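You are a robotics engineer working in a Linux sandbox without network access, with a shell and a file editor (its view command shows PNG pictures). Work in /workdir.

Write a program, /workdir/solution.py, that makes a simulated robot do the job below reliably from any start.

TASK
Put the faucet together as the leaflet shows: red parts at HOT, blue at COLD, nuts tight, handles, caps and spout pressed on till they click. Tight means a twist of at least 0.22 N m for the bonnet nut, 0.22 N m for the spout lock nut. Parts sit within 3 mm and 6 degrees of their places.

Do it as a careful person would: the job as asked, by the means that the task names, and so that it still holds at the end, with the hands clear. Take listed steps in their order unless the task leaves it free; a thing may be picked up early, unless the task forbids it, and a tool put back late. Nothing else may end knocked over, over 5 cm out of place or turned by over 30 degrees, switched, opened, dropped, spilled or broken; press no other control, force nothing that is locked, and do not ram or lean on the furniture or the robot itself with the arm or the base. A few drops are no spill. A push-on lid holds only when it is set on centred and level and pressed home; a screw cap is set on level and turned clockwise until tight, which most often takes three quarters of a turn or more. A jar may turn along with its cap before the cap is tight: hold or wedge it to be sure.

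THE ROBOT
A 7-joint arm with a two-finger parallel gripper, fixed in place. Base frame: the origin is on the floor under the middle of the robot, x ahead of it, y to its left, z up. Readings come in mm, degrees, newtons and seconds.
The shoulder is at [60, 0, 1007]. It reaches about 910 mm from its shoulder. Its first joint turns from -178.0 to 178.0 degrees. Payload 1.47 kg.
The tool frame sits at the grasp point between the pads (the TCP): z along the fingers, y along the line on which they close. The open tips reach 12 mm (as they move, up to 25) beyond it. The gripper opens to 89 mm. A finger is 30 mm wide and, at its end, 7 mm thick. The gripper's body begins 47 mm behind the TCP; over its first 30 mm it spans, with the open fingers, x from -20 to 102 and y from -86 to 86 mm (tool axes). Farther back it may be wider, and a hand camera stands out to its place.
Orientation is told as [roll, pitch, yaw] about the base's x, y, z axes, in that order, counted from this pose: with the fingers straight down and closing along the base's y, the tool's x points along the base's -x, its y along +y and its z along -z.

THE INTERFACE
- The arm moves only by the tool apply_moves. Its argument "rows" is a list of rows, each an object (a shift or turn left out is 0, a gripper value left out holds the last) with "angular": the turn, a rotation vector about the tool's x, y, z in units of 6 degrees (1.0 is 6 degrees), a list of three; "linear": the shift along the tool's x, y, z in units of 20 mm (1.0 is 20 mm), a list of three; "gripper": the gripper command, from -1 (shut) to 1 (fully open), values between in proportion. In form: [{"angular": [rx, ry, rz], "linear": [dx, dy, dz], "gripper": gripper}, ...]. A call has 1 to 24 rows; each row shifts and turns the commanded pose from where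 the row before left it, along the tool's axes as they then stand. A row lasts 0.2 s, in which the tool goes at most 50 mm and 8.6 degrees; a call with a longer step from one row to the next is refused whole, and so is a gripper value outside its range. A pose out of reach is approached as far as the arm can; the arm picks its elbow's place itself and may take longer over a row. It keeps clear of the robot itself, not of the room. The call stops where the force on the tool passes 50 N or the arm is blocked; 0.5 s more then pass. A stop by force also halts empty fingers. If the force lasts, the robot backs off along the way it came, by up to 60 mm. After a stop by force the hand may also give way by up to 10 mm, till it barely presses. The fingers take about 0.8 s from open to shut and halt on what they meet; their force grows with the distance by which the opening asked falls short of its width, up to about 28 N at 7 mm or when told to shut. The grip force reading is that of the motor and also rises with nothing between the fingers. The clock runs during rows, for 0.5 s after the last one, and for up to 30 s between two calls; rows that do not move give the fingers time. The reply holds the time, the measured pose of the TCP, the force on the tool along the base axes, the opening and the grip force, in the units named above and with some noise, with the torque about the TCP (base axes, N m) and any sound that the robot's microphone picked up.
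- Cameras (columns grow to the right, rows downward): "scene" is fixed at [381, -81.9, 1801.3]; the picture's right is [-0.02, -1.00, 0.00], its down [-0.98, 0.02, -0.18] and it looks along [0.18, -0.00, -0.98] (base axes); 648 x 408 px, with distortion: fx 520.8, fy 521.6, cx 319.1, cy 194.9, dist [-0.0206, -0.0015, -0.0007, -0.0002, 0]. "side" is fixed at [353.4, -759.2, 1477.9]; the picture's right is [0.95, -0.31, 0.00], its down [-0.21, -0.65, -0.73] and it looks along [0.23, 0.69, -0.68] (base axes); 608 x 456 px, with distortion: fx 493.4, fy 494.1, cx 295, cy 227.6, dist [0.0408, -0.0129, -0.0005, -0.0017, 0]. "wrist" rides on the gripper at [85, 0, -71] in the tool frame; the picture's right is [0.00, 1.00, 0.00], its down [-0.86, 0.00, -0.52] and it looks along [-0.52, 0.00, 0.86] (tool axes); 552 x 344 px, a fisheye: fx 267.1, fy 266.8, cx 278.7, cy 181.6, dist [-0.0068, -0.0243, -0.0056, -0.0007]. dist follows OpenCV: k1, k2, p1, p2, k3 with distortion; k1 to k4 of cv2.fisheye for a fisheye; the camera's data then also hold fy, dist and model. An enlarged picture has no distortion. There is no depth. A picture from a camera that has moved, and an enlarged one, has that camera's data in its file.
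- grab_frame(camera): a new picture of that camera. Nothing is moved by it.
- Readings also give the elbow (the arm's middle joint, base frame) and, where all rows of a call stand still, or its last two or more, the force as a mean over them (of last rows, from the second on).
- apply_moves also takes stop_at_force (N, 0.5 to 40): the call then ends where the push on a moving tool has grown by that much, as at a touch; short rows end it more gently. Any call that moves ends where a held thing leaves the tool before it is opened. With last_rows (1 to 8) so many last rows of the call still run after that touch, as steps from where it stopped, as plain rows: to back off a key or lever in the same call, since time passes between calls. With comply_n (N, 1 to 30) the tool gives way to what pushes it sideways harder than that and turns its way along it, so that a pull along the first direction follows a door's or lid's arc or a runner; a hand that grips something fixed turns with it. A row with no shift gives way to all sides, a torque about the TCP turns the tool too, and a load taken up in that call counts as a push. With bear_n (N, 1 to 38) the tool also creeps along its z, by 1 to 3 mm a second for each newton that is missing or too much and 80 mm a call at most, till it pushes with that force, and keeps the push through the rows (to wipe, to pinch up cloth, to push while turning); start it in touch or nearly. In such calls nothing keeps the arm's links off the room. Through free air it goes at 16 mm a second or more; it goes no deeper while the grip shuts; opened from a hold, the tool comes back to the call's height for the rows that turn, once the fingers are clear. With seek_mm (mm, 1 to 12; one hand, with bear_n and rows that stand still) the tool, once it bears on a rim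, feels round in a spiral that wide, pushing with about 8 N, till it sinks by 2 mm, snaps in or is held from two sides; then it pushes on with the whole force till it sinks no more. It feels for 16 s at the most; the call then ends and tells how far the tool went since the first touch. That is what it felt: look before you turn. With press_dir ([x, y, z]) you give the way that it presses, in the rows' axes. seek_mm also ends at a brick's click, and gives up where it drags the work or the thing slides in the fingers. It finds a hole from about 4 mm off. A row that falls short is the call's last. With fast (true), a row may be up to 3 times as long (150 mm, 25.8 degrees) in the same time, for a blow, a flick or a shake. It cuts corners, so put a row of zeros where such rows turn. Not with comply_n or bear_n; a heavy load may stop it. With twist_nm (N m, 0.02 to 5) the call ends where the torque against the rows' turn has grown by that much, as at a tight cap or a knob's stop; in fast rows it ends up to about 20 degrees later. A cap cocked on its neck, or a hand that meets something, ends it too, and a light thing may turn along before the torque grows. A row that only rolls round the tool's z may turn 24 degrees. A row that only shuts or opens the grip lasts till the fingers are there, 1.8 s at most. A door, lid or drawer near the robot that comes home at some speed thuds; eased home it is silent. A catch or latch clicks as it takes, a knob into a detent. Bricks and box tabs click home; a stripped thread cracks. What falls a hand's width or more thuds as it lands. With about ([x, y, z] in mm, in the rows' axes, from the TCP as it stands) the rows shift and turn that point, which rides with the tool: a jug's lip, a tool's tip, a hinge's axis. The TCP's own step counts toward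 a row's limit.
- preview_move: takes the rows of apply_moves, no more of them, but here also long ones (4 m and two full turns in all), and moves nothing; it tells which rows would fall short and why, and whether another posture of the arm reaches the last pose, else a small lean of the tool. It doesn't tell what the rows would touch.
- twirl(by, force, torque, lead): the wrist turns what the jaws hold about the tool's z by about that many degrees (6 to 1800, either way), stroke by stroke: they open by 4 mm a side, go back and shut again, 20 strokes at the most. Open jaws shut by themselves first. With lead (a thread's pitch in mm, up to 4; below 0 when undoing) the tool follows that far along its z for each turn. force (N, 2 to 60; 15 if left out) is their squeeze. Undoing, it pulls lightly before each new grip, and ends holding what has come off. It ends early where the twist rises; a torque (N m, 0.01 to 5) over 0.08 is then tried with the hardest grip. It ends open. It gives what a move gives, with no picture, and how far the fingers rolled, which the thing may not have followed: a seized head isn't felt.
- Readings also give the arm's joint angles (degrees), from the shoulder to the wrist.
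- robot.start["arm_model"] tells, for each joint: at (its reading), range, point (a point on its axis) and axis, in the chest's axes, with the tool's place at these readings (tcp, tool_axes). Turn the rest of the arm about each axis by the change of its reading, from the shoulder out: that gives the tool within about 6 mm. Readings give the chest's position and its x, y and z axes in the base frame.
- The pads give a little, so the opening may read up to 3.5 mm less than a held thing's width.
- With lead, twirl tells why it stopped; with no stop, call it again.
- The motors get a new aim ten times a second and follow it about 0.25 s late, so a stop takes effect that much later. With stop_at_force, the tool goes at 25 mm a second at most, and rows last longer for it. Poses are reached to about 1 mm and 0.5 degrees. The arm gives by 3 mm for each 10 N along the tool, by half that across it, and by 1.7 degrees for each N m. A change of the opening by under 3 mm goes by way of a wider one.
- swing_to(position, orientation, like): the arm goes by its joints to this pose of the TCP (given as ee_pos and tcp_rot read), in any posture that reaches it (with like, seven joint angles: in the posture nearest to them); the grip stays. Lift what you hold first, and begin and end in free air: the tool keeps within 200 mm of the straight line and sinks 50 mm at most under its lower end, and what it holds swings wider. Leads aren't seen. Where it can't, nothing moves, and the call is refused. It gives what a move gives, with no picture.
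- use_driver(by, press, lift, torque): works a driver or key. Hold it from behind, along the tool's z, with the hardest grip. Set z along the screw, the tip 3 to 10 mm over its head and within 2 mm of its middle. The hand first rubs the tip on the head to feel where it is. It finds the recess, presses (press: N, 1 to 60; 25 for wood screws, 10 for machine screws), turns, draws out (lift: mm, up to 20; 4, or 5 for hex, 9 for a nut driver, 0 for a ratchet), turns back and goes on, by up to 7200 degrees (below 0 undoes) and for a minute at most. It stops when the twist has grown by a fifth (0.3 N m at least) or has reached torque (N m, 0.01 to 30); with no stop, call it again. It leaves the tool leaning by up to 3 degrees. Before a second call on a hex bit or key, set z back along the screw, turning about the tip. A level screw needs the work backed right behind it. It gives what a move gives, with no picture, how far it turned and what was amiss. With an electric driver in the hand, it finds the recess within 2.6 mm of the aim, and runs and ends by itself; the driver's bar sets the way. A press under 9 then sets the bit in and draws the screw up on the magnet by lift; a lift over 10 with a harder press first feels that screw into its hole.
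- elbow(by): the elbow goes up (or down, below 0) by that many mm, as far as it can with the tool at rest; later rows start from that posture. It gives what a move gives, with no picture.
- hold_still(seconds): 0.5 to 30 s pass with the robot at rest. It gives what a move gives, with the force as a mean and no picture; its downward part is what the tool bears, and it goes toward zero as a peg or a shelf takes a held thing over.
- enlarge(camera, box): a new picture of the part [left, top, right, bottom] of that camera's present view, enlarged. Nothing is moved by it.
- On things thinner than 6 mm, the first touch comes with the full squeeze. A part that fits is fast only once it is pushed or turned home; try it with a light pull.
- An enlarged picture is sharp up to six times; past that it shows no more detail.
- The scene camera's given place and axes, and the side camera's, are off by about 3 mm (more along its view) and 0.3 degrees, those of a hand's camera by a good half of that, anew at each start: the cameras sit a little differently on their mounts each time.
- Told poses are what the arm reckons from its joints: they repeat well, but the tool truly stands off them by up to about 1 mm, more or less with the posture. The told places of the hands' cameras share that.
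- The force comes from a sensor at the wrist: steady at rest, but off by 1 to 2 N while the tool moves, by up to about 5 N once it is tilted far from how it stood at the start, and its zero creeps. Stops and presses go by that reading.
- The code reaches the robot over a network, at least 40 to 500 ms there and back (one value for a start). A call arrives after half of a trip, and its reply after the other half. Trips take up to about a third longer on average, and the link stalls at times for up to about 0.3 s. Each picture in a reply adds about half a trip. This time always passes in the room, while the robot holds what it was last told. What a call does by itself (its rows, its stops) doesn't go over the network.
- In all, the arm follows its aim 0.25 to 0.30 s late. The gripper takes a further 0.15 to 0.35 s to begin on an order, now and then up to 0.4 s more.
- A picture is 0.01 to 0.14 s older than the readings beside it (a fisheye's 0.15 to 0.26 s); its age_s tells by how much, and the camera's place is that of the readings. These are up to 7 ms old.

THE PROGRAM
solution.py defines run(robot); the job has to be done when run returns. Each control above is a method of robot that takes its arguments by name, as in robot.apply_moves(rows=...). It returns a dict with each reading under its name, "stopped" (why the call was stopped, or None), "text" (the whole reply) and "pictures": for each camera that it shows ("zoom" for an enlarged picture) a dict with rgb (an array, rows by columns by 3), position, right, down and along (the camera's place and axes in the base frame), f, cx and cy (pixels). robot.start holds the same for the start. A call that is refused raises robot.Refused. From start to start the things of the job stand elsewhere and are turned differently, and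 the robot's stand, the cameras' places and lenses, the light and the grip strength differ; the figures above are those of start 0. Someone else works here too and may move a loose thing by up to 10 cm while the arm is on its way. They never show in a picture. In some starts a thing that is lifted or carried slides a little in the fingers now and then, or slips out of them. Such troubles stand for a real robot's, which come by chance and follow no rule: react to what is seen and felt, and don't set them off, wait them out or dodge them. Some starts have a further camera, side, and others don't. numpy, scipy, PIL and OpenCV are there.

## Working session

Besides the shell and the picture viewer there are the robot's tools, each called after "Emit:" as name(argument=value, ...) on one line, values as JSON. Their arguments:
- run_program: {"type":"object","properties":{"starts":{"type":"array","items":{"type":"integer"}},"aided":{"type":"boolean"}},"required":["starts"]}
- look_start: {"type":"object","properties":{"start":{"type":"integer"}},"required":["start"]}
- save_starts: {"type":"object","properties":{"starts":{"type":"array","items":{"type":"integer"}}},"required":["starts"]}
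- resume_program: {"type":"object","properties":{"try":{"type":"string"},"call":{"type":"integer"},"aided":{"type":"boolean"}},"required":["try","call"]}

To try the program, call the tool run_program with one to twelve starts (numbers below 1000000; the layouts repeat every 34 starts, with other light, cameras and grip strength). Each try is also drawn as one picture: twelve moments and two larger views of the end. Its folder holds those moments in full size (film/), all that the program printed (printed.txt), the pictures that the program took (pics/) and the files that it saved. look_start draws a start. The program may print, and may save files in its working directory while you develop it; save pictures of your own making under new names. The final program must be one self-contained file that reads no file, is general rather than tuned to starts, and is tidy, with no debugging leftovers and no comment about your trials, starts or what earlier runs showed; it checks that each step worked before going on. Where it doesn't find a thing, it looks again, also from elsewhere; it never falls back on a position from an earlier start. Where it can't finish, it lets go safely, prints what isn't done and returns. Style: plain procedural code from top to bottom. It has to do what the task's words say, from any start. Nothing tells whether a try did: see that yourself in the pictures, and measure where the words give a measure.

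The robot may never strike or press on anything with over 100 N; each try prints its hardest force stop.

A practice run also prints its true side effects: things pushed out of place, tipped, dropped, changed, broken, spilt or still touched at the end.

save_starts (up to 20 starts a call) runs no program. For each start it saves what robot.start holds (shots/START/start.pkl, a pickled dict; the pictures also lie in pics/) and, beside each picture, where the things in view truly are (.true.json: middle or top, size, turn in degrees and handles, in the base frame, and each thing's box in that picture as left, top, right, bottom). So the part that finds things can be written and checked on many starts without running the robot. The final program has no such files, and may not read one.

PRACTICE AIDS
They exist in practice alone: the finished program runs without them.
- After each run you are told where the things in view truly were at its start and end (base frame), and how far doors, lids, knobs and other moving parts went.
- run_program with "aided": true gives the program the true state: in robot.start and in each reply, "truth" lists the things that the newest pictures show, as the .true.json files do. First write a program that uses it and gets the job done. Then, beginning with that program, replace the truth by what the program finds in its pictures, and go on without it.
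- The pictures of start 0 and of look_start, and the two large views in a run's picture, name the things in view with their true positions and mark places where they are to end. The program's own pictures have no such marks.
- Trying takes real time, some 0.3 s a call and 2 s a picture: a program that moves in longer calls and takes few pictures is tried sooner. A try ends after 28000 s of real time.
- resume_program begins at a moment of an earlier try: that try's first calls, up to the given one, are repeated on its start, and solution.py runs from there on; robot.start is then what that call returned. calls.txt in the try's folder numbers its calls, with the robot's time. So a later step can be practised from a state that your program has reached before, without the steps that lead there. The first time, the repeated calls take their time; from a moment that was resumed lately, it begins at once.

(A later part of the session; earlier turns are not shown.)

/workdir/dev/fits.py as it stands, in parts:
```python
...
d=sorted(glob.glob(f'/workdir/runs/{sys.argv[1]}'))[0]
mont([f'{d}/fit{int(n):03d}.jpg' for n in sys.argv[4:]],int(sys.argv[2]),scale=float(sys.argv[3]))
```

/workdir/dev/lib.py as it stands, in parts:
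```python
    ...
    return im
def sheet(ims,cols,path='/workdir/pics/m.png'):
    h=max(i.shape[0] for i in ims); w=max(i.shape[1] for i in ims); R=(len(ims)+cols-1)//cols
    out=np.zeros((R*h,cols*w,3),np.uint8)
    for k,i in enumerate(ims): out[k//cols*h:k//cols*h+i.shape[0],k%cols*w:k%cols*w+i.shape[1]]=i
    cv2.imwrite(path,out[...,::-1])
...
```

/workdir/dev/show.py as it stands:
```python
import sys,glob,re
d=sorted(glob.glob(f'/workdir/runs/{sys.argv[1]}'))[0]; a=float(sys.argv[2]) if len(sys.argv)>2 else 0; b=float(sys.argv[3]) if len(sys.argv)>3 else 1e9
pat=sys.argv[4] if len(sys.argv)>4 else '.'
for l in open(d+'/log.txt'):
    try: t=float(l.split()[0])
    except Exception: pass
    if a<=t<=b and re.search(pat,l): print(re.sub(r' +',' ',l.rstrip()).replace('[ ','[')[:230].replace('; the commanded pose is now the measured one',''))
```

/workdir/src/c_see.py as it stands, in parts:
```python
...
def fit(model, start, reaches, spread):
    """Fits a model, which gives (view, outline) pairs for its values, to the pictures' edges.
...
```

```bash
cd /workdir; python3 dev/show.py '033_start40' 150 300 'finds|identify|survey|pick|set down|!!'; python3 dev/show.py '033_start40' 560 680 'finds|identify|survey|pick|set down|!!';  echo; python3 dev/show.py '033_start37' 0 420 'STEP|fitted|mate|lower|!!|finds|identify|set down' | head -60
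```

```text
 182 finds [('cartridge', [-118, 161, 771], 0, 0.76), ('cartridge', [-118, 161, 771], 0, 0.75)] missing [('cartridge', 'red')] real 222
 197 identify 19 red cartridge mid [-117.7 160.6 771. ] tilt 0 facing 0 under 740.0 score 0.76 -> red cartridge mid [-117.4 160.6 771. ] tilt 0 facing 30 under 740.0 score 0.79 17s
 197 finds [] missing [] real 238
 197 survey [('rod', [61, 250, 744], 0.6), ('spout', [55, -250, 748], 0.6), ('lock nut', [-97, -41, 740], 0.98), ('bell', [-173, 272, 740], 0.95), ('collar', [-122, -129, 740], 0.95), ('cap', [-113, 120, 740], 0.94), ('cap', [-61,
 197 pick cartridge [-117.4 160.6 740. ] pose [-117.4 160.9 801.4 0.4 0. ] side 0 slack 14
 209 picked open 8.1 grip 27.2 held [-0.6 0.3 61.3] j [25.8, 13.8, 10.6, 130.5, -3.9, 35.9, -6.3]
 226 pick cartridge [-166. 30.9 740. ] pose [-165.7 31.3 801.4 -30. 0. ] side 0 slack 14
 237 picked open 8.1 grip 28.2 held [0.3 0.5 61.4] j [19.2, 12.4, -0.1, 132.0, -0.5, 35.6, 4.1]
 256 pick bonnet nut [-185.9 80.6 740. ] pose [-185.8 80.9 769.7 -30. 0. ] side 0 slack 14
 267 picked open 35.6 grip 27.4 held [0.2 0.3 29.7] j [21.6, 11.5, 2.3, 140.7, -1.4, 28.1, 10.0]
 580 finds [('lock nut', [-111, -38, 746], 0, 0.98), ('lock nut', [-110, -38, 746], 0, 0.96)] missing [('lock nut', None)] real 704
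 595 identify 40 lock nut mid [-110.9 -37.8 746. ] tilt 0 facing 0 under 740.0 score 0.98 -> lock nut mid [-110.4 -37.9 746. ] tilt 0 facing -0 under 740.0 score 0.91 16s
 595 finds [] missing [] real 720
 595 survey [('rod', [61, 250, 744], 0.6), ('spout', [55, -250, 748], 0.6), ('bell', [-173, 272, 740], 0.95), ('collar', [-122, -129, 740], 0.95), ('cap', [-113, 120, 740], 0.94), ('cap', [-61, -110, 740], 0.94), ('bell', [-99, 39
 595 pick lock nut [-110.4 -37.9 740. ] pose [-110.3 -37.7 766.7 -15.1 0. ] side 0 slack 14
 610 picked open 36.1 grip 27.4 held [-0.1 0.2 26.6] j [10.7, 29.0, 4.6, 113.6, -4.1, 37.4, -12.2]

 30 == STEP ring at HOT real 45 calls 14
 51 fit 4 fitted ring at [-33. 106.6 835.9] d [-1. 1. 0.] rot [0. 1.1 -0. ] share 0.80 n 76
 51 fit 5 measure_mate valve at [0. 101.7 798. ] d [0. 0.1 0. ] rot [0. 0. 0.] share 0.55 n 56
 56 lower 4 gap 13.4 F [-2.8 0.8 -0.2] xy [-0.6 101.8]
 60 lower 11 gap -0.4 F [-4.9 0.4 6.6] xy [-0.1 101.7]
 62 lower 3 gap -0.5 F [-0.6 0.1 0. ] xy [-0.1 101.6]
 64 fit 6 seen_on_mate ring at [0.1 101.3 797.1] d [0.1 -0.3 -0.9] rot [0. 0. 0.] share 0.57 n 76
 64 == STEP ring on the middle post real 87 calls 28
 85 fit 8 fitted ring at [-32.4 8.3 872.7] d [-0.3 0.3 -0. ] rot [0.2 0.7 -0. ] share 0.80 n 76
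 85 fit 9 measure_mate post at [-1.2 0.5 798. ] d [-1.2 0.5 0. ] rot [0. 0. 0.] share 0.83 n 52
 94 lower 4 gap -1.0 F [0.2 -0.2 0.2] xy [-1.6 0.4]
 97 fit 10 seen_on_mate ring at [-0.7 0.1 798.2] d [-0.7 0.1 0.2] rot [0. 0. 0.] share 0.64 n 58
 97 == STEP ring at COLD real 129 calls 43
 116 fit 12 fitted ring at [-30.8 -88.7 835.6] d [-1.3 -0.1 0.9] rot [0.1 0.4 0. ] share 0.92 n 76
 116 fit 13 measure_mate valve at [-0.5 -101.1 798. ] d [-0.5 0.5 0. ] rot [0. 0. 0.] share 0.57 n 56
 121 lower 4 gap 17.3 F [0.4 -0.3 0.2] xy [0.3 -101.8]
 125 fit 14 fitted ring at [-30.4 -88.4 835.3] d [-0.1 -0.4 0.9] rot [-0. 1. -0.] share 0.63 n 76
 125 fit 15 fitted ring at [-32.1 -87.9 836.3] d [-0.3 -0.2 0.7] rot [-0.3 -0.4 0. ] share 0.91 n 76
 125 fit 16 fitted ring at [-31.9 -88. 836.5] d [-0.3 -0.2 0.4] rot [-0.2 -3.6 -0. ] share 0.88 n 76
 125 fit 17 fitted ring at [-32.2 -87.9 836.1] d [-0.2 -0.2 1.1] rot [-0.3 2.8 -0. ] share 0.88 n 76
 125 fit 18 fitted ring at [-32.8 -87.7 835.5] d [-0.6 -0.2 0. ] rot [-0.1 4.5 0. ] share 0.82 n 76
 125 fit 19 fitted ring at [-32.6 -87.7 835.7] d [-0.6 -0.2 -0.4] rot [-0.3 2.2 -0. ] share 0.89 n 76
 125 !! install Trouble the ring has shifted in the fingers | pose [-28.7 -88.8 859.9 -22.8 -0.2] open 53.1
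 139 set down ring mid [-154.7 -259.9 745.1] tilt 0 facing -2 under 741.1 score 0.92 pose [-158.4 -256.4 830.7 -46.8 20.1] j [-3.2, 24.5, 1.9, 116.1, -2.1, 19.3, 1.7]
 153 finds [('ring', [-152, -261, 744], 0, 0.9)] missing [('ring', None)] real 200
 168 identify 20 ring mid [-152.4 -260.9 744. ] tilt 0 facing 0 under 740.0 score 0.90 -> ring mid [-153.1 -260.9 744. ] tilt 0 facing 7 under 740.0 score 0.89 17s
 168 finds [] missing [] real 217
 168 == STEP ring at COLD real 217 calls 69
 188 fit 22 fitted ring at [-31.6 -92.2 835.5] d [-1.1 -0.1 0.6] rot [0.1 1.1 -0. ] share 0.86 n 76
 188 fit 23 measure_mate valve at [0.2 -101.5 798. ] d [0.2 0.1 0. ] rot [0. 0. 0.] share 0.56 n 54
 196 lower 4 gap 17.3 F [-0.1 -0.3 0.1] xy [0.7 -101.7]
 200 fit 24 fitted ring at [-31.8 -91.3 835.3] d [0.2 -0.4 0.9] rot [0.1 -0.7 -0. ] share 0.62 n 76
 200 fit 25 fitted ring at [-33.8 -91.1 836.2] d [-0.4 -0. 0.9] rot [0.2 -3.1 0. ] share 0.92 n 76
 200 fit 26 fitted ring at [-34. -91. 836.] d [-0.4 -0. 1.3] rot [0.1 -0. -0. ] share 0.88 n 76
 200 fit 27 fitted ring at [-34.5 -90.8 835.5] d [-0.7 -0.1 -0. ] rot [0.1 3. -0. ] share 0.88 n 76
 200 fit 28 fitted ring at [-34.4 -90.8 835.6] d [-0.8 -0.1 -0.3] rot [0.1 -0.5 0. ] share 0.88 n 76
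 200 fit 29 fitted ring at [-33.5 -91.2 836.4] d [-0.4 -0. 0.4] rot [0.1 -5.7 -0. ] share 0.91 n 76
 200 !! install Trouble the ring has shifted in the fingers | pose [-29.9 -91.7 859.8 -17.5 -1.3] open 54.1
 213 set down ring mid [-154.3 -260.7 745.5] tilt 1 facing -2 under 741.2 score 0.89 pose [-157.5 -255.2 830.7 -46.8 21.7] j [-3.5, 24.1, 2.2, 117.7, -4.0, 16.5, 3.5]
 227 finds [('ring', [-152, -261, 744], 0, 0.89)] missing [('ring', None)] real 295
 242 identify 30 ring mid [-152.2 -261.2 744. ] tilt 0 facing 0 under 740.0 score 0.89 -> ring mid [-152.8 -261.4 744. ] tilt 0 facing 4 under 740.0 score 0.89 16s
 242 finds [] missing [] real 311
 242 == STEP ring at COLD real 311 calls 98
 262 fit 32 fitted ring at [-32.4 -89.4 833.9] d [-1.2 -0. 1. ] rot [0.2 0.7 -0. ] share 0.82 n 76
 262 fit 33 measure_mate valve at [-0.4 -101.2 798. ] d [-0.4 0.4 0. ] rot [0. 0. 0.] share 0.57 n 54
 269 lower 4 gap 13.5 F [-0.5 0.4 -0.2] xy [-0.9 -101.7]
 273 lower 11 gap -1.1 F [-4. 1.9 6.6] xy [-0.3 -101.8]
 274 lower 3 gap -1.1 F [-0.5 0.5 0.4] xy [-0.4 -101.8]
 277 fit 34 seen_on_mate ring at [-0.5 -101.5 797. ] d [-0.5 0.1 -1. ] rot [0. 0. 0.] share 0.71 n 76
 277 == STEP red cartridge at HOT real 351 calls 115
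 294 fit 36 fitted cartridge at [-16. 102.6 836.2] d [-0.3 0.3 -0.2] rot [-0.1 0.2 0. ] share 0.88 n 81
 294 fit 37 measure_mate valve at [0.1 101.7 798. ] d [0.1 0.1 0. ] rot [0. 0. 0.] share 0.91 n 56
 300 lower 4 gap 21.0 F [0.1 0.1 -0.6] xy [0.7 101.8]
 304 fit 38 fitted cartridge at [-16.2 102.5 835.8] d [-0.6 0.4 -0.1] rot [-0. -0.4 0. ] share 0.88 n 76
 304 fit 39 measure_mate valve at [-0.1 101.6 798. ] d [-0.1 0. 0. ] rot [0. 0. 0.] share 0.93 n 56
 310 lower 4 gap -0.4 F [0.1 -0. 0.1] xy [0.4 101.4]
 312 fit 40 seen_on_mate cartridge at [0.9 101.6 797.9] d [0.9 0. -0.1] rot [0. 0. 0.] share 0.77 n 128
 312 == STEP blue cartridge at COLD real 390 calls 136
 340 fit 42 fitted cartridge at [-1.4 -116.4 833.2] d [0.3 1.1 1. ] rot [-0.2 0. -0. ] share 0.91 n 90
 340 fit 43 measure_mate valve at [-0.7 -101.1 798. ] d [-0.7 0.5 0. ] rot [0. 0. 0.] share 0.70 n 56
```

```bash
cd /workdir; grep -a -n "STEP rod" runs/033_start37/log.txt | head -2;  python3 dev/show.py '033_start37' 1100 1500 'STEP|fit|lower|!!|finds|identify|set down|settle|pick' | awk '/STEP rod/{f=1} f' | head -75 | cut -c1-170
```

```text
259:  1166  == STEP rod in its hole real 1322 calls 402
334:  1265  == STEP rod in its hole real 1433 calls 462
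 1166 == STEP rod in its hole real 1322 calls 402
 1166 pick rod [61.7 249.2 744. ] pose [61.7 249.8 872.5 -0. 0. ] side 0 slack 14
 1169 fit 109 look_closely rod at [61.7 249. 744. ] d [-0. -0.2 0. ] rot [0. 0. 0.] share 0.93 n 58
 1176 picked open 14.7 grip 26.9 held [0.9 0.6 128.6] j [40.2, 39.3, 15.9, 78.3, -11.2, 64.3, 12.3]
 1189 fit 110 fitted rod at [38.4 -0.3 811.8] d [0.6 0.3 -0. ] rot [-0.2 0.8 -0. ] share 0.56 n 89
 1189 fit 111 fitted rod at [40.6 -1.3 802.3] d [-0.5 0.4 -0.4] rot [-0.4 -0.5 -0. ] share 0.72 n 88
 1189 fit 112 fitted rod at [20.8 7.4 805.2] d [1.4 0.1 0.3] rot [-0.3 0.3 0. ] share 0.67 n 76
 1189 fit 113 fitted rod at [53.6 -5.8 803.4] d [0.2 -0.5 -0.3] rot [0.1 -0.4 -0. ] share 0.64 n 88
 1189 fit 114 fitted rod at [40.6 -1.3 802.2] d [-3.1 0.4 -0.2] rot [-0.4 -1.8 -0. ] share 0.76 n 88
 1189 fit 115 fitted rod at [14.7 11. 807.2] d [-0.5 -0.9 -0.7] rot [0.2 -0.8 0. ] share 0.69 n 70
 1195 settle miss [-0.3 -0.2 -0.5 -0.3 0.2] pose [38.7 0.8 937.8 -22.6 -1.8]
 1196 lower 4 gap 45.9 F [0.1 -1.1 0.1] xy [38.7 -0.3]
 1200 fit 116 fitted rod at [39.3 0.4 812.9] d [0.5 -0.6 -0.4] rot [0.3 0.2 -0. ] share 0.55 n 91
 1200 fit 117 fitted rod at [44.7 -3. 813.1] d [-1.1 0.5 -0.3] rot [-0.2 -0.4 -0. ] share 0.69 n 91
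 1200 fit 118 fitted rod at [25.1 5. 813.9] d [1.2 0.7 -0.4] rot [-0.2 0.2 0. ] share 0.67 n 87
 1200 fit 119 fitted rod at [44.9 -3.2 813.9] d [-0.8 0.5 1. ] rot [-0.2 -0.6 0. ] share 0.73 n 91
 1200 fit 120 fitted rod at [22. 7.1 814.7] d [0.1 -0. -0.8] rot [0.1 -0.5 0. ] share 0.68 n 85
 1200 fit 121 fitted rod at [29.9 2.8 813.4] d [1.3 0.8 -0.5] rot [-0.3 0.3 -0. ] share 0.74 n 91
 1200 fit 122 measure_mate hole at [38.1 -0.4 798. ] d [0.1 -0.4 0. ] rot [0. 0. 0.] share 1.00 n 36
 1204 settle miss [-0.1 -0.2 2.9 -0.2 -0.3] pose [37.3 1.9 937.2 -22.6 2.9]
 1205 lower 4 gap 46.6 F [-0.2 -0.9 0.4] xy [38.2 -0.7]
 1208 fit 123 fitted rod at [38.3 0.8 811.7] d [-0.1 0.1 0.2] rot [-0.1 -0.3 0. ] share 0.66 n 90
 1208 fit 124 fitted rod at [43.6 -2.3 811.7] d [-2.3 1.1 0.3] rot [-0.5 -1.1 -0. ] share 0.77 n 90
 1208 fit 125 fitted rod at [43.6 -2.4 811.7] d [0.4 1.1 0.3] rot [-0.6 0.2 0. ] share 0.73 n 90
 1208 fit 126 fitted rod at [56.1 -6.6 813.4] d [0.5 0.2 0.1] rot [-0.2 0.3 -0. ] share 0.57 n 91
 1208 fit 127 fitted rod at [24.7 7.7 812.4] d [2.7 -1.1 -1.2] rot [0.6 0.8 0. ] share 0.58 n 74
 1208 fit 128 fitted rod at [49.4 -3.4 812.2] d [0.9 -0.1 0.2] rot [0. 0.5 0. ] share 0.50 n 90
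 1208 fit 129 measure_mate hole at [38. -0.2 798. ] d [0. -0.2 0. ] rot [0. 0. 0.] share 1.00 n 24
 1213 settle miss [-0.1 0.1 1.4 -0.3 -0.2] pose [35.5 2.9 937.4 -22.6 3.2]
 1214 lower 4 gap 46.3 F [0.2 -1.1 0.1] xy [36.5 0.5]
 1217 fit 130 fitted rod at [38. -0.1 812.4] d [-0.1 0.3 -0.1] rot [-0.1 0.1 -0. ] share 0.76 n 90
 1217 fit 131 fitted rod at [43.9 -2.7 813.3] d [-1.8 0.5 1.2] rot [-0.3 -0.8 0. ] share 0.74 n 91
 1217 fit 132 fitted rod at [19.1 9.4 815.2] d [-0.5 -1.2 -1.4] rot [0.6 -0.9 0. ] share 0.75 n 72
 1217 fit 133 fitted rod at [24.7 5.5 813.8] d [0.9 0.2 -0.7] rot [-0.1 0.1 -0. ] share 0.66 n 76
 1217 fit 134 fitted rod at [24.5 6.3 813.9] d [3. -0.5 -0.3] rot [0.3 1. 0. ] share 0.66 n 74
 1217 fit 135 fitted rod at [28.9 4. 813. ] d [0.2 0. -0.4] rot [-0. -0.1 0. ] share 0.71 n 80
 1217 fit 136 measure_mate hole at [38. -0.4 798. ] d [-0. -0.4 0. ] rot [0. 0. 0.] share 1.00 n 24
 1223 settle miss [-0.6 -0.3 0.5 -0.3 -0.2] pose [38.3 1.9 937.3 -22.6 3. ]
 1224 lower 4 gap 46.6 F [0.5 -1.2 0. ] xy [39. -1.3]
 1228 fit 137 fitted rod at [37.6 -0. 812.3] d [-0.7 0.1 -0.1] rot [-0.1 -0.2 -0. ] share 0.68 n 91
 1228 fit 138 fitted rod at [43.5 -2.3 812.4] d [0.2 -0. 0. ] rot [0. 0.3 0. ] share 0.81 n 91
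 1228 fit 139 fitted rod at [25.3 6.2 813.8] d [1. -0.9 -0.6] rot [0.5 0. 0. ] share 0.68 n 76
 1228 fit 140 fitted rod at [23.5 5.3 814. ] d [2.4 0.6 -0.5] rot [-0.2 0.6 -0. ] share 0.69 n 74
 1228 fit 141 fitted rod at [19.3 8.5 815.2] d [-0.1 -0.8 -1.4] rot [0.4 -0.8 0. ] share 0.69 n 72
 1228 fit 142 fitted rod at [29. 3.1 813. ] d [0.4 0.6 -0.3] rot [-0.2 0. 0. ] share 0.74 n 82
 1228 fit 143 measure_mate hole at [37.8 -0.1 798. ] d [-0.2 -0.1 0. ] rot [0. 0. 0.] share 1.00 n 26
 1231 settle miss [-0. -0.1 3.1 -0.3 0. ] pose [37.6 3.9 937.3 -22.6 3.3]
 1233 lower 4 gap 46.5 F [0.2 -1.2 0.2] xy [38.9 1.5]
 1236 fit 144 fitted rod at [37.5 -1.3 812.3] d [1. 0.7 0.1] rot [-0.3 0.4 -0. ] share 0.69 n 90
 1236 fit 145 fitted rod at [43.5 -2.4 812.4] d [-1.2 -0.5 0.2] rot [0.2 -0.5 0. ] share 0.73 n 91
 1236 fit 146 fitted rod at [29.3 2.4 812.9] d [-0.4 0.4 -0.3] rot [-0.2 -0.6 0. ] share 0.73 n 84
 1236 fit 147 fitted rod at [23.7 5.1 813.9] d [1.2 -0. -0.5] rot [0. -0.1 0. ] share 0.63 n 76
 1236 fit 148 fitted rod at [37.4 -0.9 812.3] d [0.5 0.4 0.1] rot [-0.2 0.1 0. ] share 0.62 n 90
 1236 fit 149 fitted rod at [43.5 -2.4 812.5] d [1.5 -0.6 0.1] rot [0.3 0.7 0. ] share 0.73 n 90
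 1236 fit 150 measure_mate hole at [37.8 -0.2 798. ] d [-0.2 -0.2 0. ] rot [0. 0. 0.] share 1.00 n 25
 1240 settle miss [0.1 0.1 3.7 -0.3 0.2] pose [36.8 2.1 937.4 -22.6 2.9]
 1241 lower 4 gap 46.2 F [0.1 -1.2 0.2] xy [38. -1.9]
 1244 fit 151 fitted rod at [38. 0.2 812.4] d [0.6 -0.4 0.2] rot [0.2 0.4 0. ] share 0.67 n 89
 1244 fit 152 fitted rod at [43.8 -2.6 812.6] d [-1.1 -0. 0.1] rot [0. -0.3 0. ] share 0.74 n 89
 1244 fit 153 fitted rod at [25. 5. 813.8] d [2.2 0.1 -0.2] rot [-0. 0.6 0. ] share 0.68 n 78
 1244 fit 154 fitted rod at [29.3 2.5 813. ] d [-0.7 0.7 -0.3] rot [-0.3 -0.6 0. ] share 0.75 n 83
 1244 fit 155 fitted rod at [20.2 7.9 814.9] d [-0.7 -0.8 -1.2] rot [0.4 -1.1 -0. ] share 0.61 n 76
 1244 fit 156 fitted rod at [44. -2.7 813.5] d [-0.9 -0.1 1.3] rot [-0. -0.5 0. ] share 0.75 n 89
 1244 fit 157 measure_mate hole at [37.9 -0.3 798. ] d [-0.1 -0.3 0. ] rot [0. 0. 0.] share 1.00 n 25
 1251 settle miss [-0.4 0.4 -0.6 -0.3 -0.1] pose [35.2 3.6 937.5 -22.6 2.5]
 1252 lower 4 gap 46.4 F [0.1 -1. 0.2] xy [35.4 1. ]
 1255 fit 158 fitted rod at [38.1 0.8 812.5] d [0.4 -0.9 -0. ] rot [0.5 0.4 -0. ] share 0.61 n 89
 1255 fit 159 fitted rod at [24.8 4.8 813.7] d [2.1 0.6 -0.3] rot [-0.2 0.7 -0. ] share 0.69 n 77
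 1255 fit 160 fitted rod at [44. -2.6 813.8] d [-0.9 -0. 1. ] rot [-0.1 -0.5 0. ] share 0.78 n 89
 1255 fit 161 fitted rod at [21.5 6.2 814.5] d [1.2 0.6 -0.7] rot [-0.2 0.1 0. ] share 0.67 n 75
 1255 fit 162 fitted rod at [43.7 -2.5 812.8] d [-1.1 -0.1 -0.1] rot [0. -0.2 -0. ] share 0.78 n 89
 1255 fit 163 fitted rod at [56.5 -7.4 815.8] d [-0.5 -0.5 0.6] rot [0.2 -0.3 -0. ] share 0.56 n 89
 1260 settle miss [0.2 0.2 1.5 -0.3 -0.1] pose [40.7 1.6 936.5 -22.6 -0.8]
 1261 lower 4 gap 46.8 F [0.3 -1.1 0.2] xy [41.8 -0.4]
 1262 !! install Trouble the rod did not go on | pose [40.3 2.2 948.9 -22.4 -0.8] open 14.7
```

```bash
cd /workdir; python3 dev/show.py '033_start37' 1262 1480 'STEP|fit|lower|!!|settle|pick' | cut -c1-150 | head -50; cat > /tmp/s.py <<'E'
import cv2,sys,glob,numpy as np
ims=[]
for a in sys.argv[3:]:
    r,ns=a.split(':'); d=glob.glob(f'/workdir/runs/{r}')[0]
    for n in ns.split(','):
        im=cv2.imread(f'{d}/fit{int(n):03d}.jpg'); s=int(sys.argv[1])/max(im.shape); im=cv2.resize(im,None,fx=s,fy=s,interpolation=cv2.INTER_AREA); cv2.putText(im,n,(2,14),0,.5,(0,255,255),1); ims.append(im)
cols=int(sys.argv[2]); h=max(i.shape[0] for i in ims); w=max(i.shape[1] for i in ims); R=(len(ims)+cols-1)//cols
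out=np.zeros((R*h,cols*w,3),np.uint8)
for k,i in enumerate(ims): out[k//cols*h:k//cols*h+i.shape[0],k%cols*w:k%cols*w+i.shape[1]]=i
cv2.imwrite('/workdir/pics/m.png',out)
E
cp /tmp/s.py dev/jpgs.py; python3 dev/jpgs.py 620 4 033_start46:72,75,85 033_start37:110
```

```text
 1262 !! install Trouble the rod did not go on | pose [40.3 2.2 948.9 -22.4 -0.8] open 14.7
 1265 == STEP rod in its hole real 1433 calls 462
 1266 fit 164 fitted rod at [38.7 0.8 811.6] d [1. -0.4 0.3] rot [0.2 0.7 0. ] share 0.63 n 89
 1266 fit 165 fitted rod at [44.1 -2.8 812.2] d [-1.2 0.9 0.1] rot [-0.5 -0.5 -0. ] share 0.71 n 89
 1266 fit 166 fitted rod at [24.4 6.1 812.4] d [0.6 0.4 0.3] rot [-0.1 0.2 -0. ] share 0.67 n 83
 1266 fit 167 fitted rod at [28.9 4.4 811.8] d [0.2 0.2 0.4] rot [0. 0.1 -0. ] share 0.68 n 87
 1266 fit 168 fitted rod at [22.8 7.5 812.7] d [1.2 -0.4 0.3] rot [0.3 0.4 -0. ] share 0.67 n 81
 1266 fit 169 fitted rod at [29. 3.7 811.7] d [-2. 0.8 0.4] rot [-0.3 -0.9 0. ] share 0.67 n 89
 1266 fit 170 measure_mate hole at [38. -0.3 798. ] d [-0. -0.3 0. ] rot [0. 0. 0.] share 1.00 n 24
 1271 settle miss [-0.2 0.2 1.7 0.1 0.1] pose [38.7 1.7 936.8 -23.2 -1.5]
 1272 lower 4 gap 46.4 F [0.4 -1.3 0.3] xy [38.3 -0.6]
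 1276 fit 171 fitted rod at [38.2 -1. 811.8] d [0.6 -0.1 0.4] rot [-0.1 0.5 -0. ] share 0.55 n 89
 1276 fit 172 fitted rod at [44.3 -2.7 812.3] d [-1.6 -1. 0.3] rot [0.3 -0.6 -0. ] share 0.76 n 89
 1276 fit 173 fitted rod at [29.9 2. 811.9] d [-1. 0.4 0.5] rot [-0.3 -0.4 0. ] share 0.66 n 89
 1276 fit 174 fitted rod at [17. 7.6 814.4] d [0.5 0.2 -0.1] rot [-0.2 -0.3 0. ] share 0.75 n 77
 1276 fit 175 fitted rod at [23.9 4.4 812.8] d [0.4 0.5 0.3] rot [-0.3 0. -0. ] share 0.60 n 85
 1276 fit 176 fitted rod at [44.4 -2.7 812.4] d [1.1 -1. 0. ] rot [0.3 0.6 0. ] share 0.74 n 89
 1282 settle miss [0.3 0.8 -1.5 0.1 -0.2] pose [39.7 0.6 936.9 -23.2 -4.9]
 1283 lower 4 gap 44.0 F [0.1 -0.8 -0.7] xy [39.8 1.1]
 1286 fit 177 fitted rod at [37. 1.7 814.2] d [-0.5 -0.9 0.6] rot [0.3 -0.6 0. ] share 0.37 n 87
 1286 fit 178 fitted rod at [0.6 16.7 830. ] d [0.7 -0.4 -0.3] rot [0.3 0. -0. ] share 0.65 n 71
 1286 fit 179 fitted rod at [17.8 10.7 825.9] d [1. -1.6 -1.1] rot [1. 0.4 0. ] share 0.88 n 85
 1286 fit 180 fitted rod at [5.8 14.9 828.5] d [1.1 -0.8 -0.5] rot [0.5 0.3 0. ] share 0.69 n 75
 1286 fit 181 fitted rod at [3. 15.9 829.4] d [0.7 -0.5 -0.6] rot [0.4 0.1 -0. ] share 0.66 n 73
 1286 fit 182 fitted rod at [7.3 14.1 828.2] d [0.2 -0.6 -0.9] rot [0.4 -0.1 -0. ] share 0.66 n 77
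 1286 fit 183 measure_mate hole at [38.3 -0.3 798. ] d [0.3 -0.3 0. ] rot [0. 0. 0.] share 1.00 n 36
 1293 settle miss [0.3 -0.4 0.7 0. -0. ] pose [36.6 0.1 927.8 -23.2 5.6]
 1294 lower 4 gap 39.0 F [0.6 -0.5 1.6] xy [36.2 1. ]
 1298 fit 184 fitted rod at [37.9 -0.1 812.5] d [0.5 0. -0.1] rot [-0. 0.2 -0. ] share 0.49 n 85
 1298 fit 185 fitted rod at [24.1 6. 811.7] d [2.6 -0.1 0.5] rot [-0. 0.8 0. ] share 0.72 n 67
 1298 fit 186 fitted rod at [23.4 6.2 809.8] d [1.9 -0.1 0.4] rot [-0. 1. 0.] share 0.73 n 67
 1298 fit 187 fitted rod at [26.3 5. 817.4] d [2.4 -0.1 0.4] rot [0. 1.3 -0. ] share 0.62 n 73
 1298 fit 188 fitted rod at [24.1 5.9 811.4] d [0. -0.1 0.2] rot [-0. -0.4 -0. ] share 0.70 n 71
 1298 fit 189 fitted rod at [24.9 5.6 813.5] d [0.9 -0.1 0.2] rot [-0. 0.3 -0. ] share 0.66 n 71
 1298 fit 190 measure_mate hole at [38. -0.1 798. ] d [-0. -0.1 0. ] rot [0. 0. 0.] share 1.00 n 36
 1302 settle miss [0.2 -0. 3.1 -0. -0.3] pose [36. 0.2 931.3 -23.2 13.6]
 1306 lower 4 gap -4.0 F [0.8 -1. -0.2] xy [38.5 -0.6]
 1309 fit 191 seen_on_mate rod at [41.8 -0.9 751. ] d [-0.2 0.1 -1. ] rot [0. 0. 0.] share 0.89 n 44
 1309 == STEP spout on the middle post real 1495 calls 490
 1309 pick spout [54.2 -250.5 748. ] pose [37.7 -249.5 867.9 -0.8 24. ] side 0 slack 14
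 1312 fit 192 look_closely spout at [53. -250.1 748. ] d [-0.1 0.4 0. ] rot [0. 0. 0.4] share 1.00 n 76
 1317 picked open 20.8 grip 25.7 held [-34.1 0.8 116.7] j [-3.7, 49.5, 16.2, 69.3, 4.4, 43.6, -42.2]
 1336 fit 193 fitted spout at [-1. 0.3 871.3] d [-0.4 -0.2 -0.1] rot [0.1 -0.4 0. ] share 0.43 n 60
 1336 fit 194 fitted spout at [9.8 -0.2 880.8] d [0. 0.3 0.2] rot [0.2 -0.1 -0. ] share 0.62 n 60
 1336 fit 195 fitted spout at [9.7 -0.3 878.9] d [-0. 0.4 0.1] rot [0.2 -0.1 -0. ] share 0.63 n 60
 1336 fit 196 fitted spout at [9.7 -0.3 877.1] d [0. 0.4 -0. ] rot [0.1 0.1 -0. ] share 0.65 n 60
 1336 fit 197 fitted spout at [10.1 -0.2 875.2] d [0.4 0.4 -0. ] rot [0. 0.6 0. ] share 0.57 n 60
 1336 fit 198 fitted spout at [10.6 -0.1 873.3] d [0.9 0.3 0.1] rot [0.1 0. 0. ] share 0.72 n 60
 1342 settle miss [-0.1 -0.5 0.5 0. 0.1] pose [-16.7 0.7 979.9 0.2 24.2]
 1345 lower 4 gap 5.4 F [0.8 -2. -3.5] xy [-0.6 -1.8]
```

View /workdir/pics/m.png

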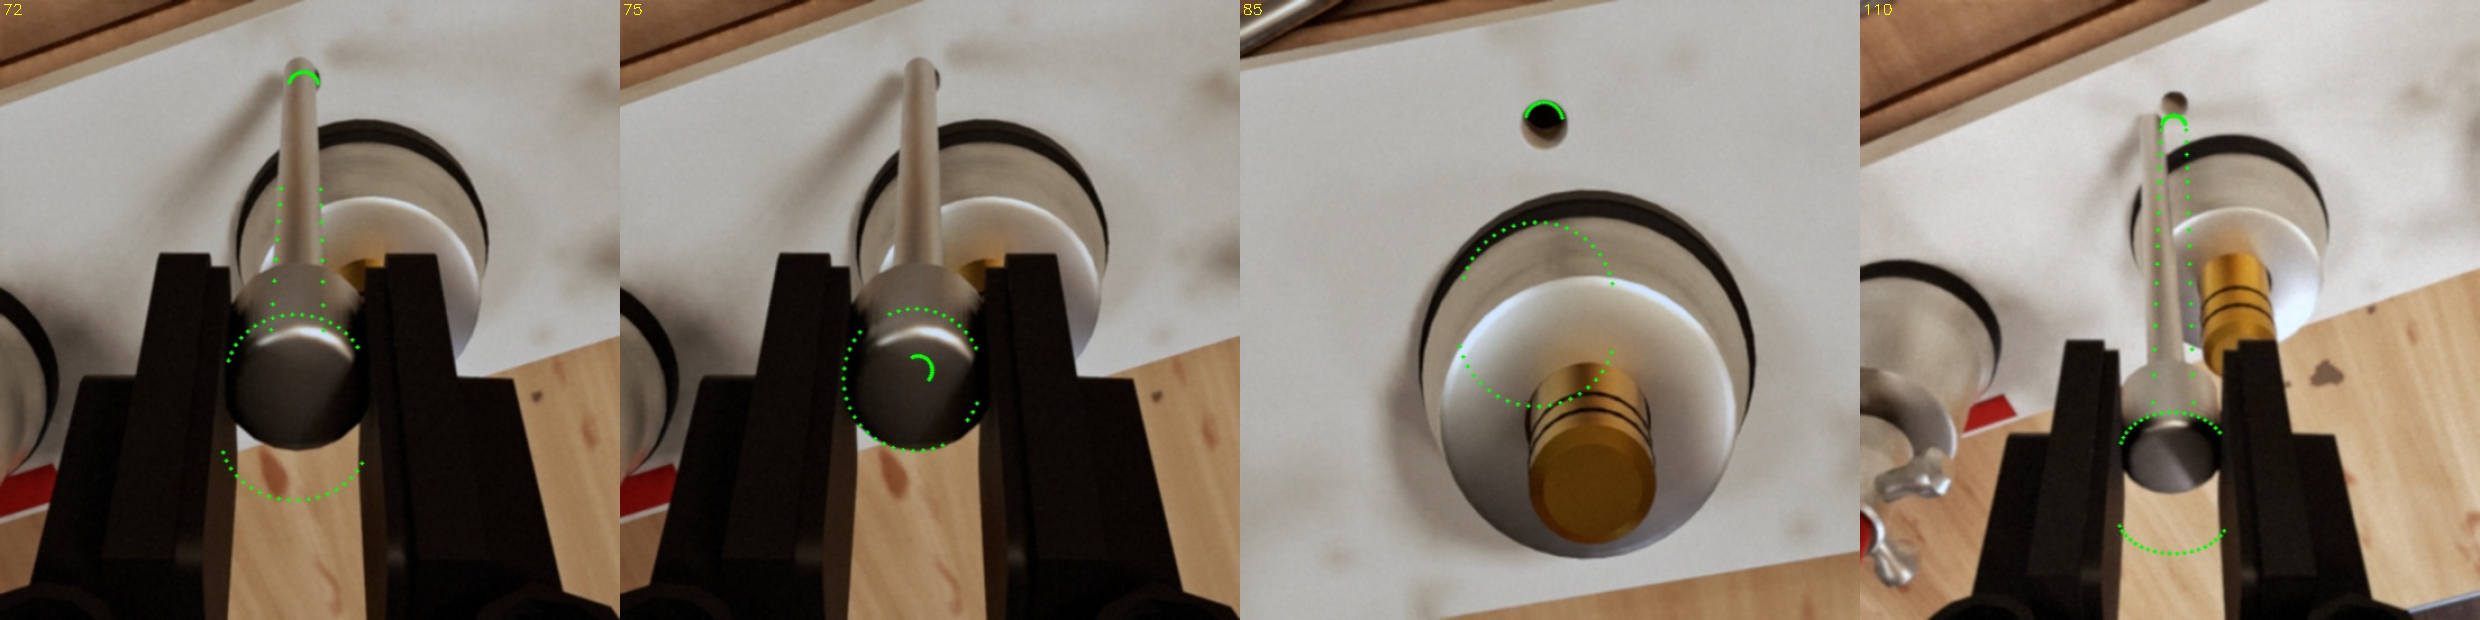

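```bash
cd /workdir; cat > dev/firsts.py <<'E'
import sys,glob,re,numpy as np
rows=[]
for d in sorted(sum([glob.glob(f'/workdir/runs/{p}') for p in sys.argv[2:]],[])):
    step=None
    for l in open(d+'/log.txt',errors='ignore'):
        if '== STEP' in l: step=re.search(r'STEP (.*) real',l).group(1); fit=mate=None; done=False
        elif step and not done:
            m=re.search(r'fit \d+ (fitted|measure_mate) .* d \[(.*?)\] rot \[(.*?)\] share (\S+) n (\d+)',l)
            if m and m[1]=='fitted' and fit is None: fit=m
            if m and m[1]=='measure_mate': mate=m
            g=re.search(r'lower 4 gap (\S+) F \[(.*?)\]',l)
            if g and fit:
                done=True
                if re.search(sys.argv[1],step): print(d.split('/')[-1][4:], step[:14].ljust(14), 'hold', fit[2].split(), fit[3].split()[1], fit[4], '| mate', mate and (mate[2].split()[:2], mate[4]), '| gap', g[1])
E
python3 dev/firsts.py '^ring at|rod' '031*' '033*' | tr -d "'"
```

```text
start34 ring at HOT    hold [-0.1, -0.2, 0.1] 0.1 0.83 | mate None | gap 0.4
start34 ring at COLD   hold [0.2, -0.1, 0.1] 0.2 0.89 | mate None | gap -0.0
start34 rod in its hol hold [-0.1, 0.3, -0.6] -0.4 0.89 | mate ([-0.1, -0.], 1.00) | gap 0.8
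start35 ring at HOT    hold [0., 0.3, 0.4] 0.5 0.83 | mate None | gap -0.1
start35 ring at COLD   hold [0.1, -0.3, 0.9] 0.2 0.83 | mate None | gap -0.5
start37 ring at HOT    hold [-1., 0.6, 0.3] 0.9 0.92 | mate None | gap 21.8
start37 ring at COLD   hold [-1.2, -0., 0.8] 0.9 0.93 | mate None | gap 17.2
start37 ring at COLD   hold [-1.5, -0.5, 0.4] 0.6 0.92 | mate None | gap 14.9
start39 ring at HOT    hold [-0.6, -1.3, 0.3] 0. 0.87 | mate None | gap -0.1
start39 ring at COLD   hold [-1.1, 1.8, -0.2] 0.5 0.83 | mate None | gap 0.7
start39 rod in its hol hold [-0.6, -0.7, -1.] -0.5 0.93 | mate ([-0., 0.2], 1.00) | gap 0.7
start40 ring at HOT    hold [0.3, 0.5, -0.4] -0.1 0.83 | mate None | gap -0.5
start40 ring at COLD   hold [-0.4, -0.6, 0.] 0.2 0.84 | mate None | gap -0.1
start40 rod in its hol hold [0.2, -0.7, -0.4] -0.5 0.93 | mate ([0.3, 0.1], 1.00) | gap 0.4
start43 ring at HOT    hold [-0.7, 0.6, 0.5] 0.1 0.84 | mate None | gap -0.3
start43 ring at COLD   hold [-0.5, 0.1, 0.8] -2.4 0.82 | mate None | gap 0.7
start43 rod in its hol hold [0.3, 0.5, -0.6] -0.5 0.96 | mate ([-0.3, 0.1], 1.00) | gap 0.8
start44 ring at HOT    hold [-0.8, -0.6, 0.3] -0.1 0.95 | mate None | gap -0.2
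start44 ring at COLD   hold [-0.4, 0.8, 0.5] 0.2 0.92 | mate None | gap -0.1
start44 rod in its hol hold [-0.7, -0.8, -0.3] -0.7 0.92 | mate ([-0.2, 0.2], 1.00) | gap 0.2
start45 ring at HOT    hold [-0.6, -1., 0.3] -0. 0.88 | mate None | gap 22.4
start45 ring at COLD   hold [-0.1, -0.3, 0.4] 0.1 0.87 | mate None | gap -0.4
start45 rod in its hol hold [-0.5, -0.1, -0.2] -0.2 0.93 | mate ([0.1, 0.1], 1.00) | gap 0.4
start46 ring at HOT    hold [-0.4, -0.2, -0.] 0. 0.86 | mate None | gap -0.2
start46 ring at COLD   hold [-0.6, 0.9, 0.3] -0.1 0.88 | mate None | gap 0.0
start46 rod in its hol hold [0.9, -0.8, -1.2] 0. 0.93 | mate ([-0.1, 0.5], 1.00) | gap 0.2
start47 ring at HOT    hold [-0.7, -0.2, 0.4] 0.3 0.96 | mate None | gap -0.5
start47 ring at COLD   hold [-0.6, 0.2, 0.8] 0.2 0.95 | mate None | gap -0.5
start47 rod in its hol hold [-0.4, -0., -0.] -0.7 0.95 | mate ([-0.1, 0.], 1.00) | gap 0.2
start35 ring at HOT    hold [0.2, 0.1, 0.3] -0.4 0.80 | mate ([-0.5, 0.1], 0.70) | gap -0.0
start35 ring at COLD   hold [-0.3, -0., 0.2] 0.1 0.96 | mate ([0.2, 0.1], 0.89) | gap -0.0
start35 rod in its hol hold [0.3, -0.5, -0.4] -0.4 0.96 | mate ([-0.3, 0.6], 1.00) | gap 0.5
start37 ring at HOT    hold [-1., 1., 0.] 1.1 0.80 | mate ([0., 0.1], 0.55) | gap 13.4
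start37 ring at COLD   hold [-1.3, -0.1, 0.9] 0.4 0.92 | mate ([-0.5, 0.5], 0.57) | gap 17.3
start37 ring at COLD   hold [-1.1, -0.1, 0.6] 1.1 0.86 | mate ([0.2, 0.1], 0.56) | gap 17.3
start37 ring at COLD   hold [-1.2, -0., 1.] 0.7 0.82 | mate ([-0.4, 0.4], 0.57) | gap 13.5
start37 rod in its hol hold [0.6, 0.3, -0.] 0.8 0.56 | mate None | gap 45.9
start37 rod in its hol hold [1., -0.4, 0.3] 0.7 0.63 | mate ([-0., -0.3], 1.00) | gap 46.4
start40 ring at HOT    hold [0.1, 0.5, 0.2] 0.3 0.86 | mate ([0.2, 0.3], 0.61) | gap -0.1
start40 ring at COLD   hold [-0.2, -0.3, 0.3] 0.4 0.80 | mate ([-0.4, 0.3], 0.75) | gap 0.1
start40 rod in its hol hold [0., -0.4, -0.6] -0.5 0.92 | mate ([-0.2, 0.1], 1.00) | gap 0.3
start46 ring at HOT    hold [-0.2, -0.1, 0.4] -0.3 0.88 | mate ([0.4, 0.2], 0.65) | gap -0.3
start46 ring at COLD   hold [-0.1, 0.7, 0.7] 0.1 0.84 | mate ([-0.3, 0.2], 0.80) | gap -0.4
start46 rod in its hol hold [2.3, 0.9, 0.4] 1.2 0.53 | mate ([1.5, -0.], 0.78) | gap -4.8
```

```bash
cd /workdir; python3 dev/show.py '033_start37' 1342 1560 'STEP|lower|!!|settle|pick|ease|~|mate' | cut -c1-170 | head -40; python3 dev/show.py '033_start40' 1150 1560 'fit|lower|settle|pick|ease|~' | awk '/pick spout/{f=1} f' | cut -c1-170 | head -20;  python3 dev/show.py '033_start35' 850 1560 'fit|lower|settle|pick|ease|~' | awk '/pick spout/{f=1} f' | cut -c1-170 | head -20; python3 dev/jpgs.py 620 4 033_start37:193,198,204,212; head -c 700 shots/0/pics/*scene.true.json
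```

```text
 1342 settle miss [-0.1 -0.5 0.5 0. 0.1] pose [-16.7 0.7 979.9 0.2 24.2]
 1345 lower 4 gap 5.4 F [0.8 -2. -3.5] xy [-0.6 -1.8]
 1348 lower 11 gap 0.9 F [1.7 -2.6 -2. ] xy [0.4 -2. ]
 1350 lower 3 gap 0.9 F [2.3 -3.9 -1.7] xy [-0.4 -1.2]
 1376 ease left -3.1 push [-1. -1.4 4. ]
 1377 lower 3 gap -11.9 F [1.4 -2.3 -1.6] xy [-10.9 -6. ]
 1386 ~ ['the tool went since the first touch: [3.6, -1.7, -11.6]', 'stopped in row 4: it sank and bears again, or is held from two sides'] F [1.7 -2.8 -2.1] open 20.8 po
 1396 lower 3 gap -14.0 F [1.1 -1.2 -2.9] xy [-5.8 -12.2]
 1406 settle miss [-0.3 0.1 0.7 0.3 -0.3] pose [-16.7 0.7 979.9 0.2 24.2]
 1410 lower 4 gap -13.3 F [1.3 -1.3 -2.4] xy [-0. -0.4]
 1419 settle miss [-0.1 -0.3 1.5 -0.2 0.1] pose [-19.7 0.7 979.9 0.2 24.2]
 1423 lower 4 gap -12.8 F [1.5 -1.2 -0.6] xy [-1.8 0.3]
 1424 lower 11 gap -14.3 F [1.4 -1.1 -0.6] xy [-2.2 0.1]
 1425 lower 3 gap -14.9 F [1.5 -1.3 -1.3] xy [-3. -0.3]
 1436 settle miss [-0.6 -0.4 0.4 0.1 0. ] pose [-13.7 0.7 979.9 0.2 24.2]
 1439 lower 4 gap -14.6 F [0.8 -0.9 -2.7] xy [1.1 -0.2]
 1450 settle miss [0.3 -0.7 -0.3 -0.2 0.1] pose [-16.7 2. 979.9 0.2 24.2]
 1454 lower 4 gap -14.7 F [0.9 -0.8 -2.7] xy [-0.6 0.1]
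 1462 settle miss [0.2 -0.1 3.6 -0.3 0.4] pose [-16.7 -0.6 979.9 0.2 24.2]
 1466 lower 4 gap -13.4 F [1.2 -0.8 -2.8] xy [0.9 -1.9]
 1476 settle miss [-0.3 0.8 -0.3 -0.3 -0. ] pose [-25.6 0.8 1001.4 0.2 29.7]
 1480 lower 4 gap -15.1 F [1.4 -0.9 -2.9] xy [-5.9 -0. ]
 1491 settle miss [-0. 0.3 0. -0.2 -0. ] pose [-13.5 0.9 1001.4 0.2 29.4]
 1495 lower 4 gap -14.6 F [1.1 -0.9 -2.8] xy [6.1 0.9]
 1498 !! install Trouble the spout did not go on | pose [-12.6 1.4 1013.4 0. 29.2] open 20.8
 1500 == STEP spout on the middle post real 1704 calls 594
 1508 settle miss [-0.4 0.3 0.6 -0. 0.1] pose [-19.6 0.8 1019.4 0.2 30.1]
 1512 lower 4 gap -14.0 F [0.9 -0.5 -3. ] xy [1.3 0.1]
 1522 settle miss [0.1 0.6 0.4 0.1 -0.1] pose [-19.5 0.7 1019.4 0.2 30.3]
 1526 lower 4 gap -14.1 F [1.1 -0.4 -3. ] xy [0.6 1.1]
 1531 fit 259 measure_mate post at [0.1 1.8 798. ] d [0.1 1.8 0. ] rot [0. 0. 0.] share 0.53 n 36
 1536 settle miss [0.1 -0.2 3.4 0.2 0.3] pose [-27.6 0.6 1016.8 0.2 66.2]
 1540 lower 4 gap -13.7 F [1.9 0.3 -4.6] xy [-1.1 -0.8]
 1548 settle miss [-0.2 0.2 2.1 0.2 -0.2] pose [-16.6 0.7 1040.1 0.2 55.5]
 1552 lower 4 gap -13.1 F [1.5 0.1 -4. ] xy [1.9 0. ]
 914 pick spout [55.6 -249.6 748. ] pose [25.4 -249.4 874.8 -0.1 42. ] side 0 slack 14
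 917 fit 75 look_closely spout at [55.7 -249.3 748. ] d [0.1 0.3 0. ] rot [0. 0. 0.4] share 0.81 n 78
 924 picked open 20.8 grip 28.3 held [-61.3 0.1 114.1] j [-4.1, 62.1, 26.3, 57.2, 7.8, 31.3, -48.8]
 932 ease left 0.1 push [-0.3 -0.3 -2.6]
 943 fit 76 fitted spout at [0.9 -0.6 871.9] d [-1.2 0.2 -0.7] rot [-0. -0.7 -0. ] share 0.54 n 39
 943 fit 77 fitted spout at [7.7 -0.3 863.4] d [0.5 -0. 0.4] rot [-0. 0.1 0. ] share 0.55 n 40
 943 fit 78 fitted spout at [10.2 -0.6 856. ] d [0.5 0.2 0.4] rot [-0. 0.2 0. ] share 0.72 n 40
 943 fit 79 fitted spout at [7.7 0.4 865.6] d [0.6 -0.8 0.2] rot [0.1 0.2 0. ] share 0.55 n 40
 943 fit 80 fitted spout at [9.8 -0.4 857.9] d [0.1 0. 0.2] rot [-0. 0. -0.] share 0.68 n 40
 943 fit 81 fitted spout at [5.4 0.4 871. ] d [0.9 -0.8 0.4] rot [0.1 0.3 -0. ] share 0.62 n 40
 947 settle miss [0.2 -0.1 2.1 -0.2 0.1] pose [-29.9 -0. 985.5 0.3 41.6]
 950 ~ ['heard: snap'] F [4. -2.2 -2.1] open 20.8 pose [-28.8 0.3 952.4 0. 41.6]
 950 lower 4 gap -1.6 F [4. -2.2 -2.1] xy [1.1 0. ] click
 956 fit 82 seen_on_mate spout at [0.8 0.5 829.6] d [0.8 0.5 1.6] rot [0. 0. -0.2] share 0.95 n 104
 959 END real 1123 calls 293 fitted 17
{"time_s": 0.0, "things": [{"name": "base ring", "centre": [546.0, 157.0, 744.0], "size": [54.0, 54.0, 8.0], "yaw": 176.0, "tilt": 0, "foot_top_z": [740.0, 748.0], "box": [188, 198, 215, 225]}, {"name": "base ring", "centre": [531.0, -110.0, 744.0], "size": [54.0, 54.0, 8.0], "yaw": 157.0, "tilt": 0, "foot_top_z": [740.0, 748.0], "box": [318, 203, 345, 230]}, {"name": "base ring", "centre": [511.0, -378.0, 744.0], "size": [54.0, 54.0, 8.0], "yaw": -83.0, "tilt": 0, "foot_top_z": [740.0, 748.0], "box": [448, 209, 476, 236]}, {"name": "red cartridge", "centre": [775.0, 166.0, 771.0], "size": [18.0, 18.0, 62.0], "yaw": -51.0, "tilt":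 0, "foot_top_z": [740.0, 802.0], "box": [191, 94, 204, 110]},
```

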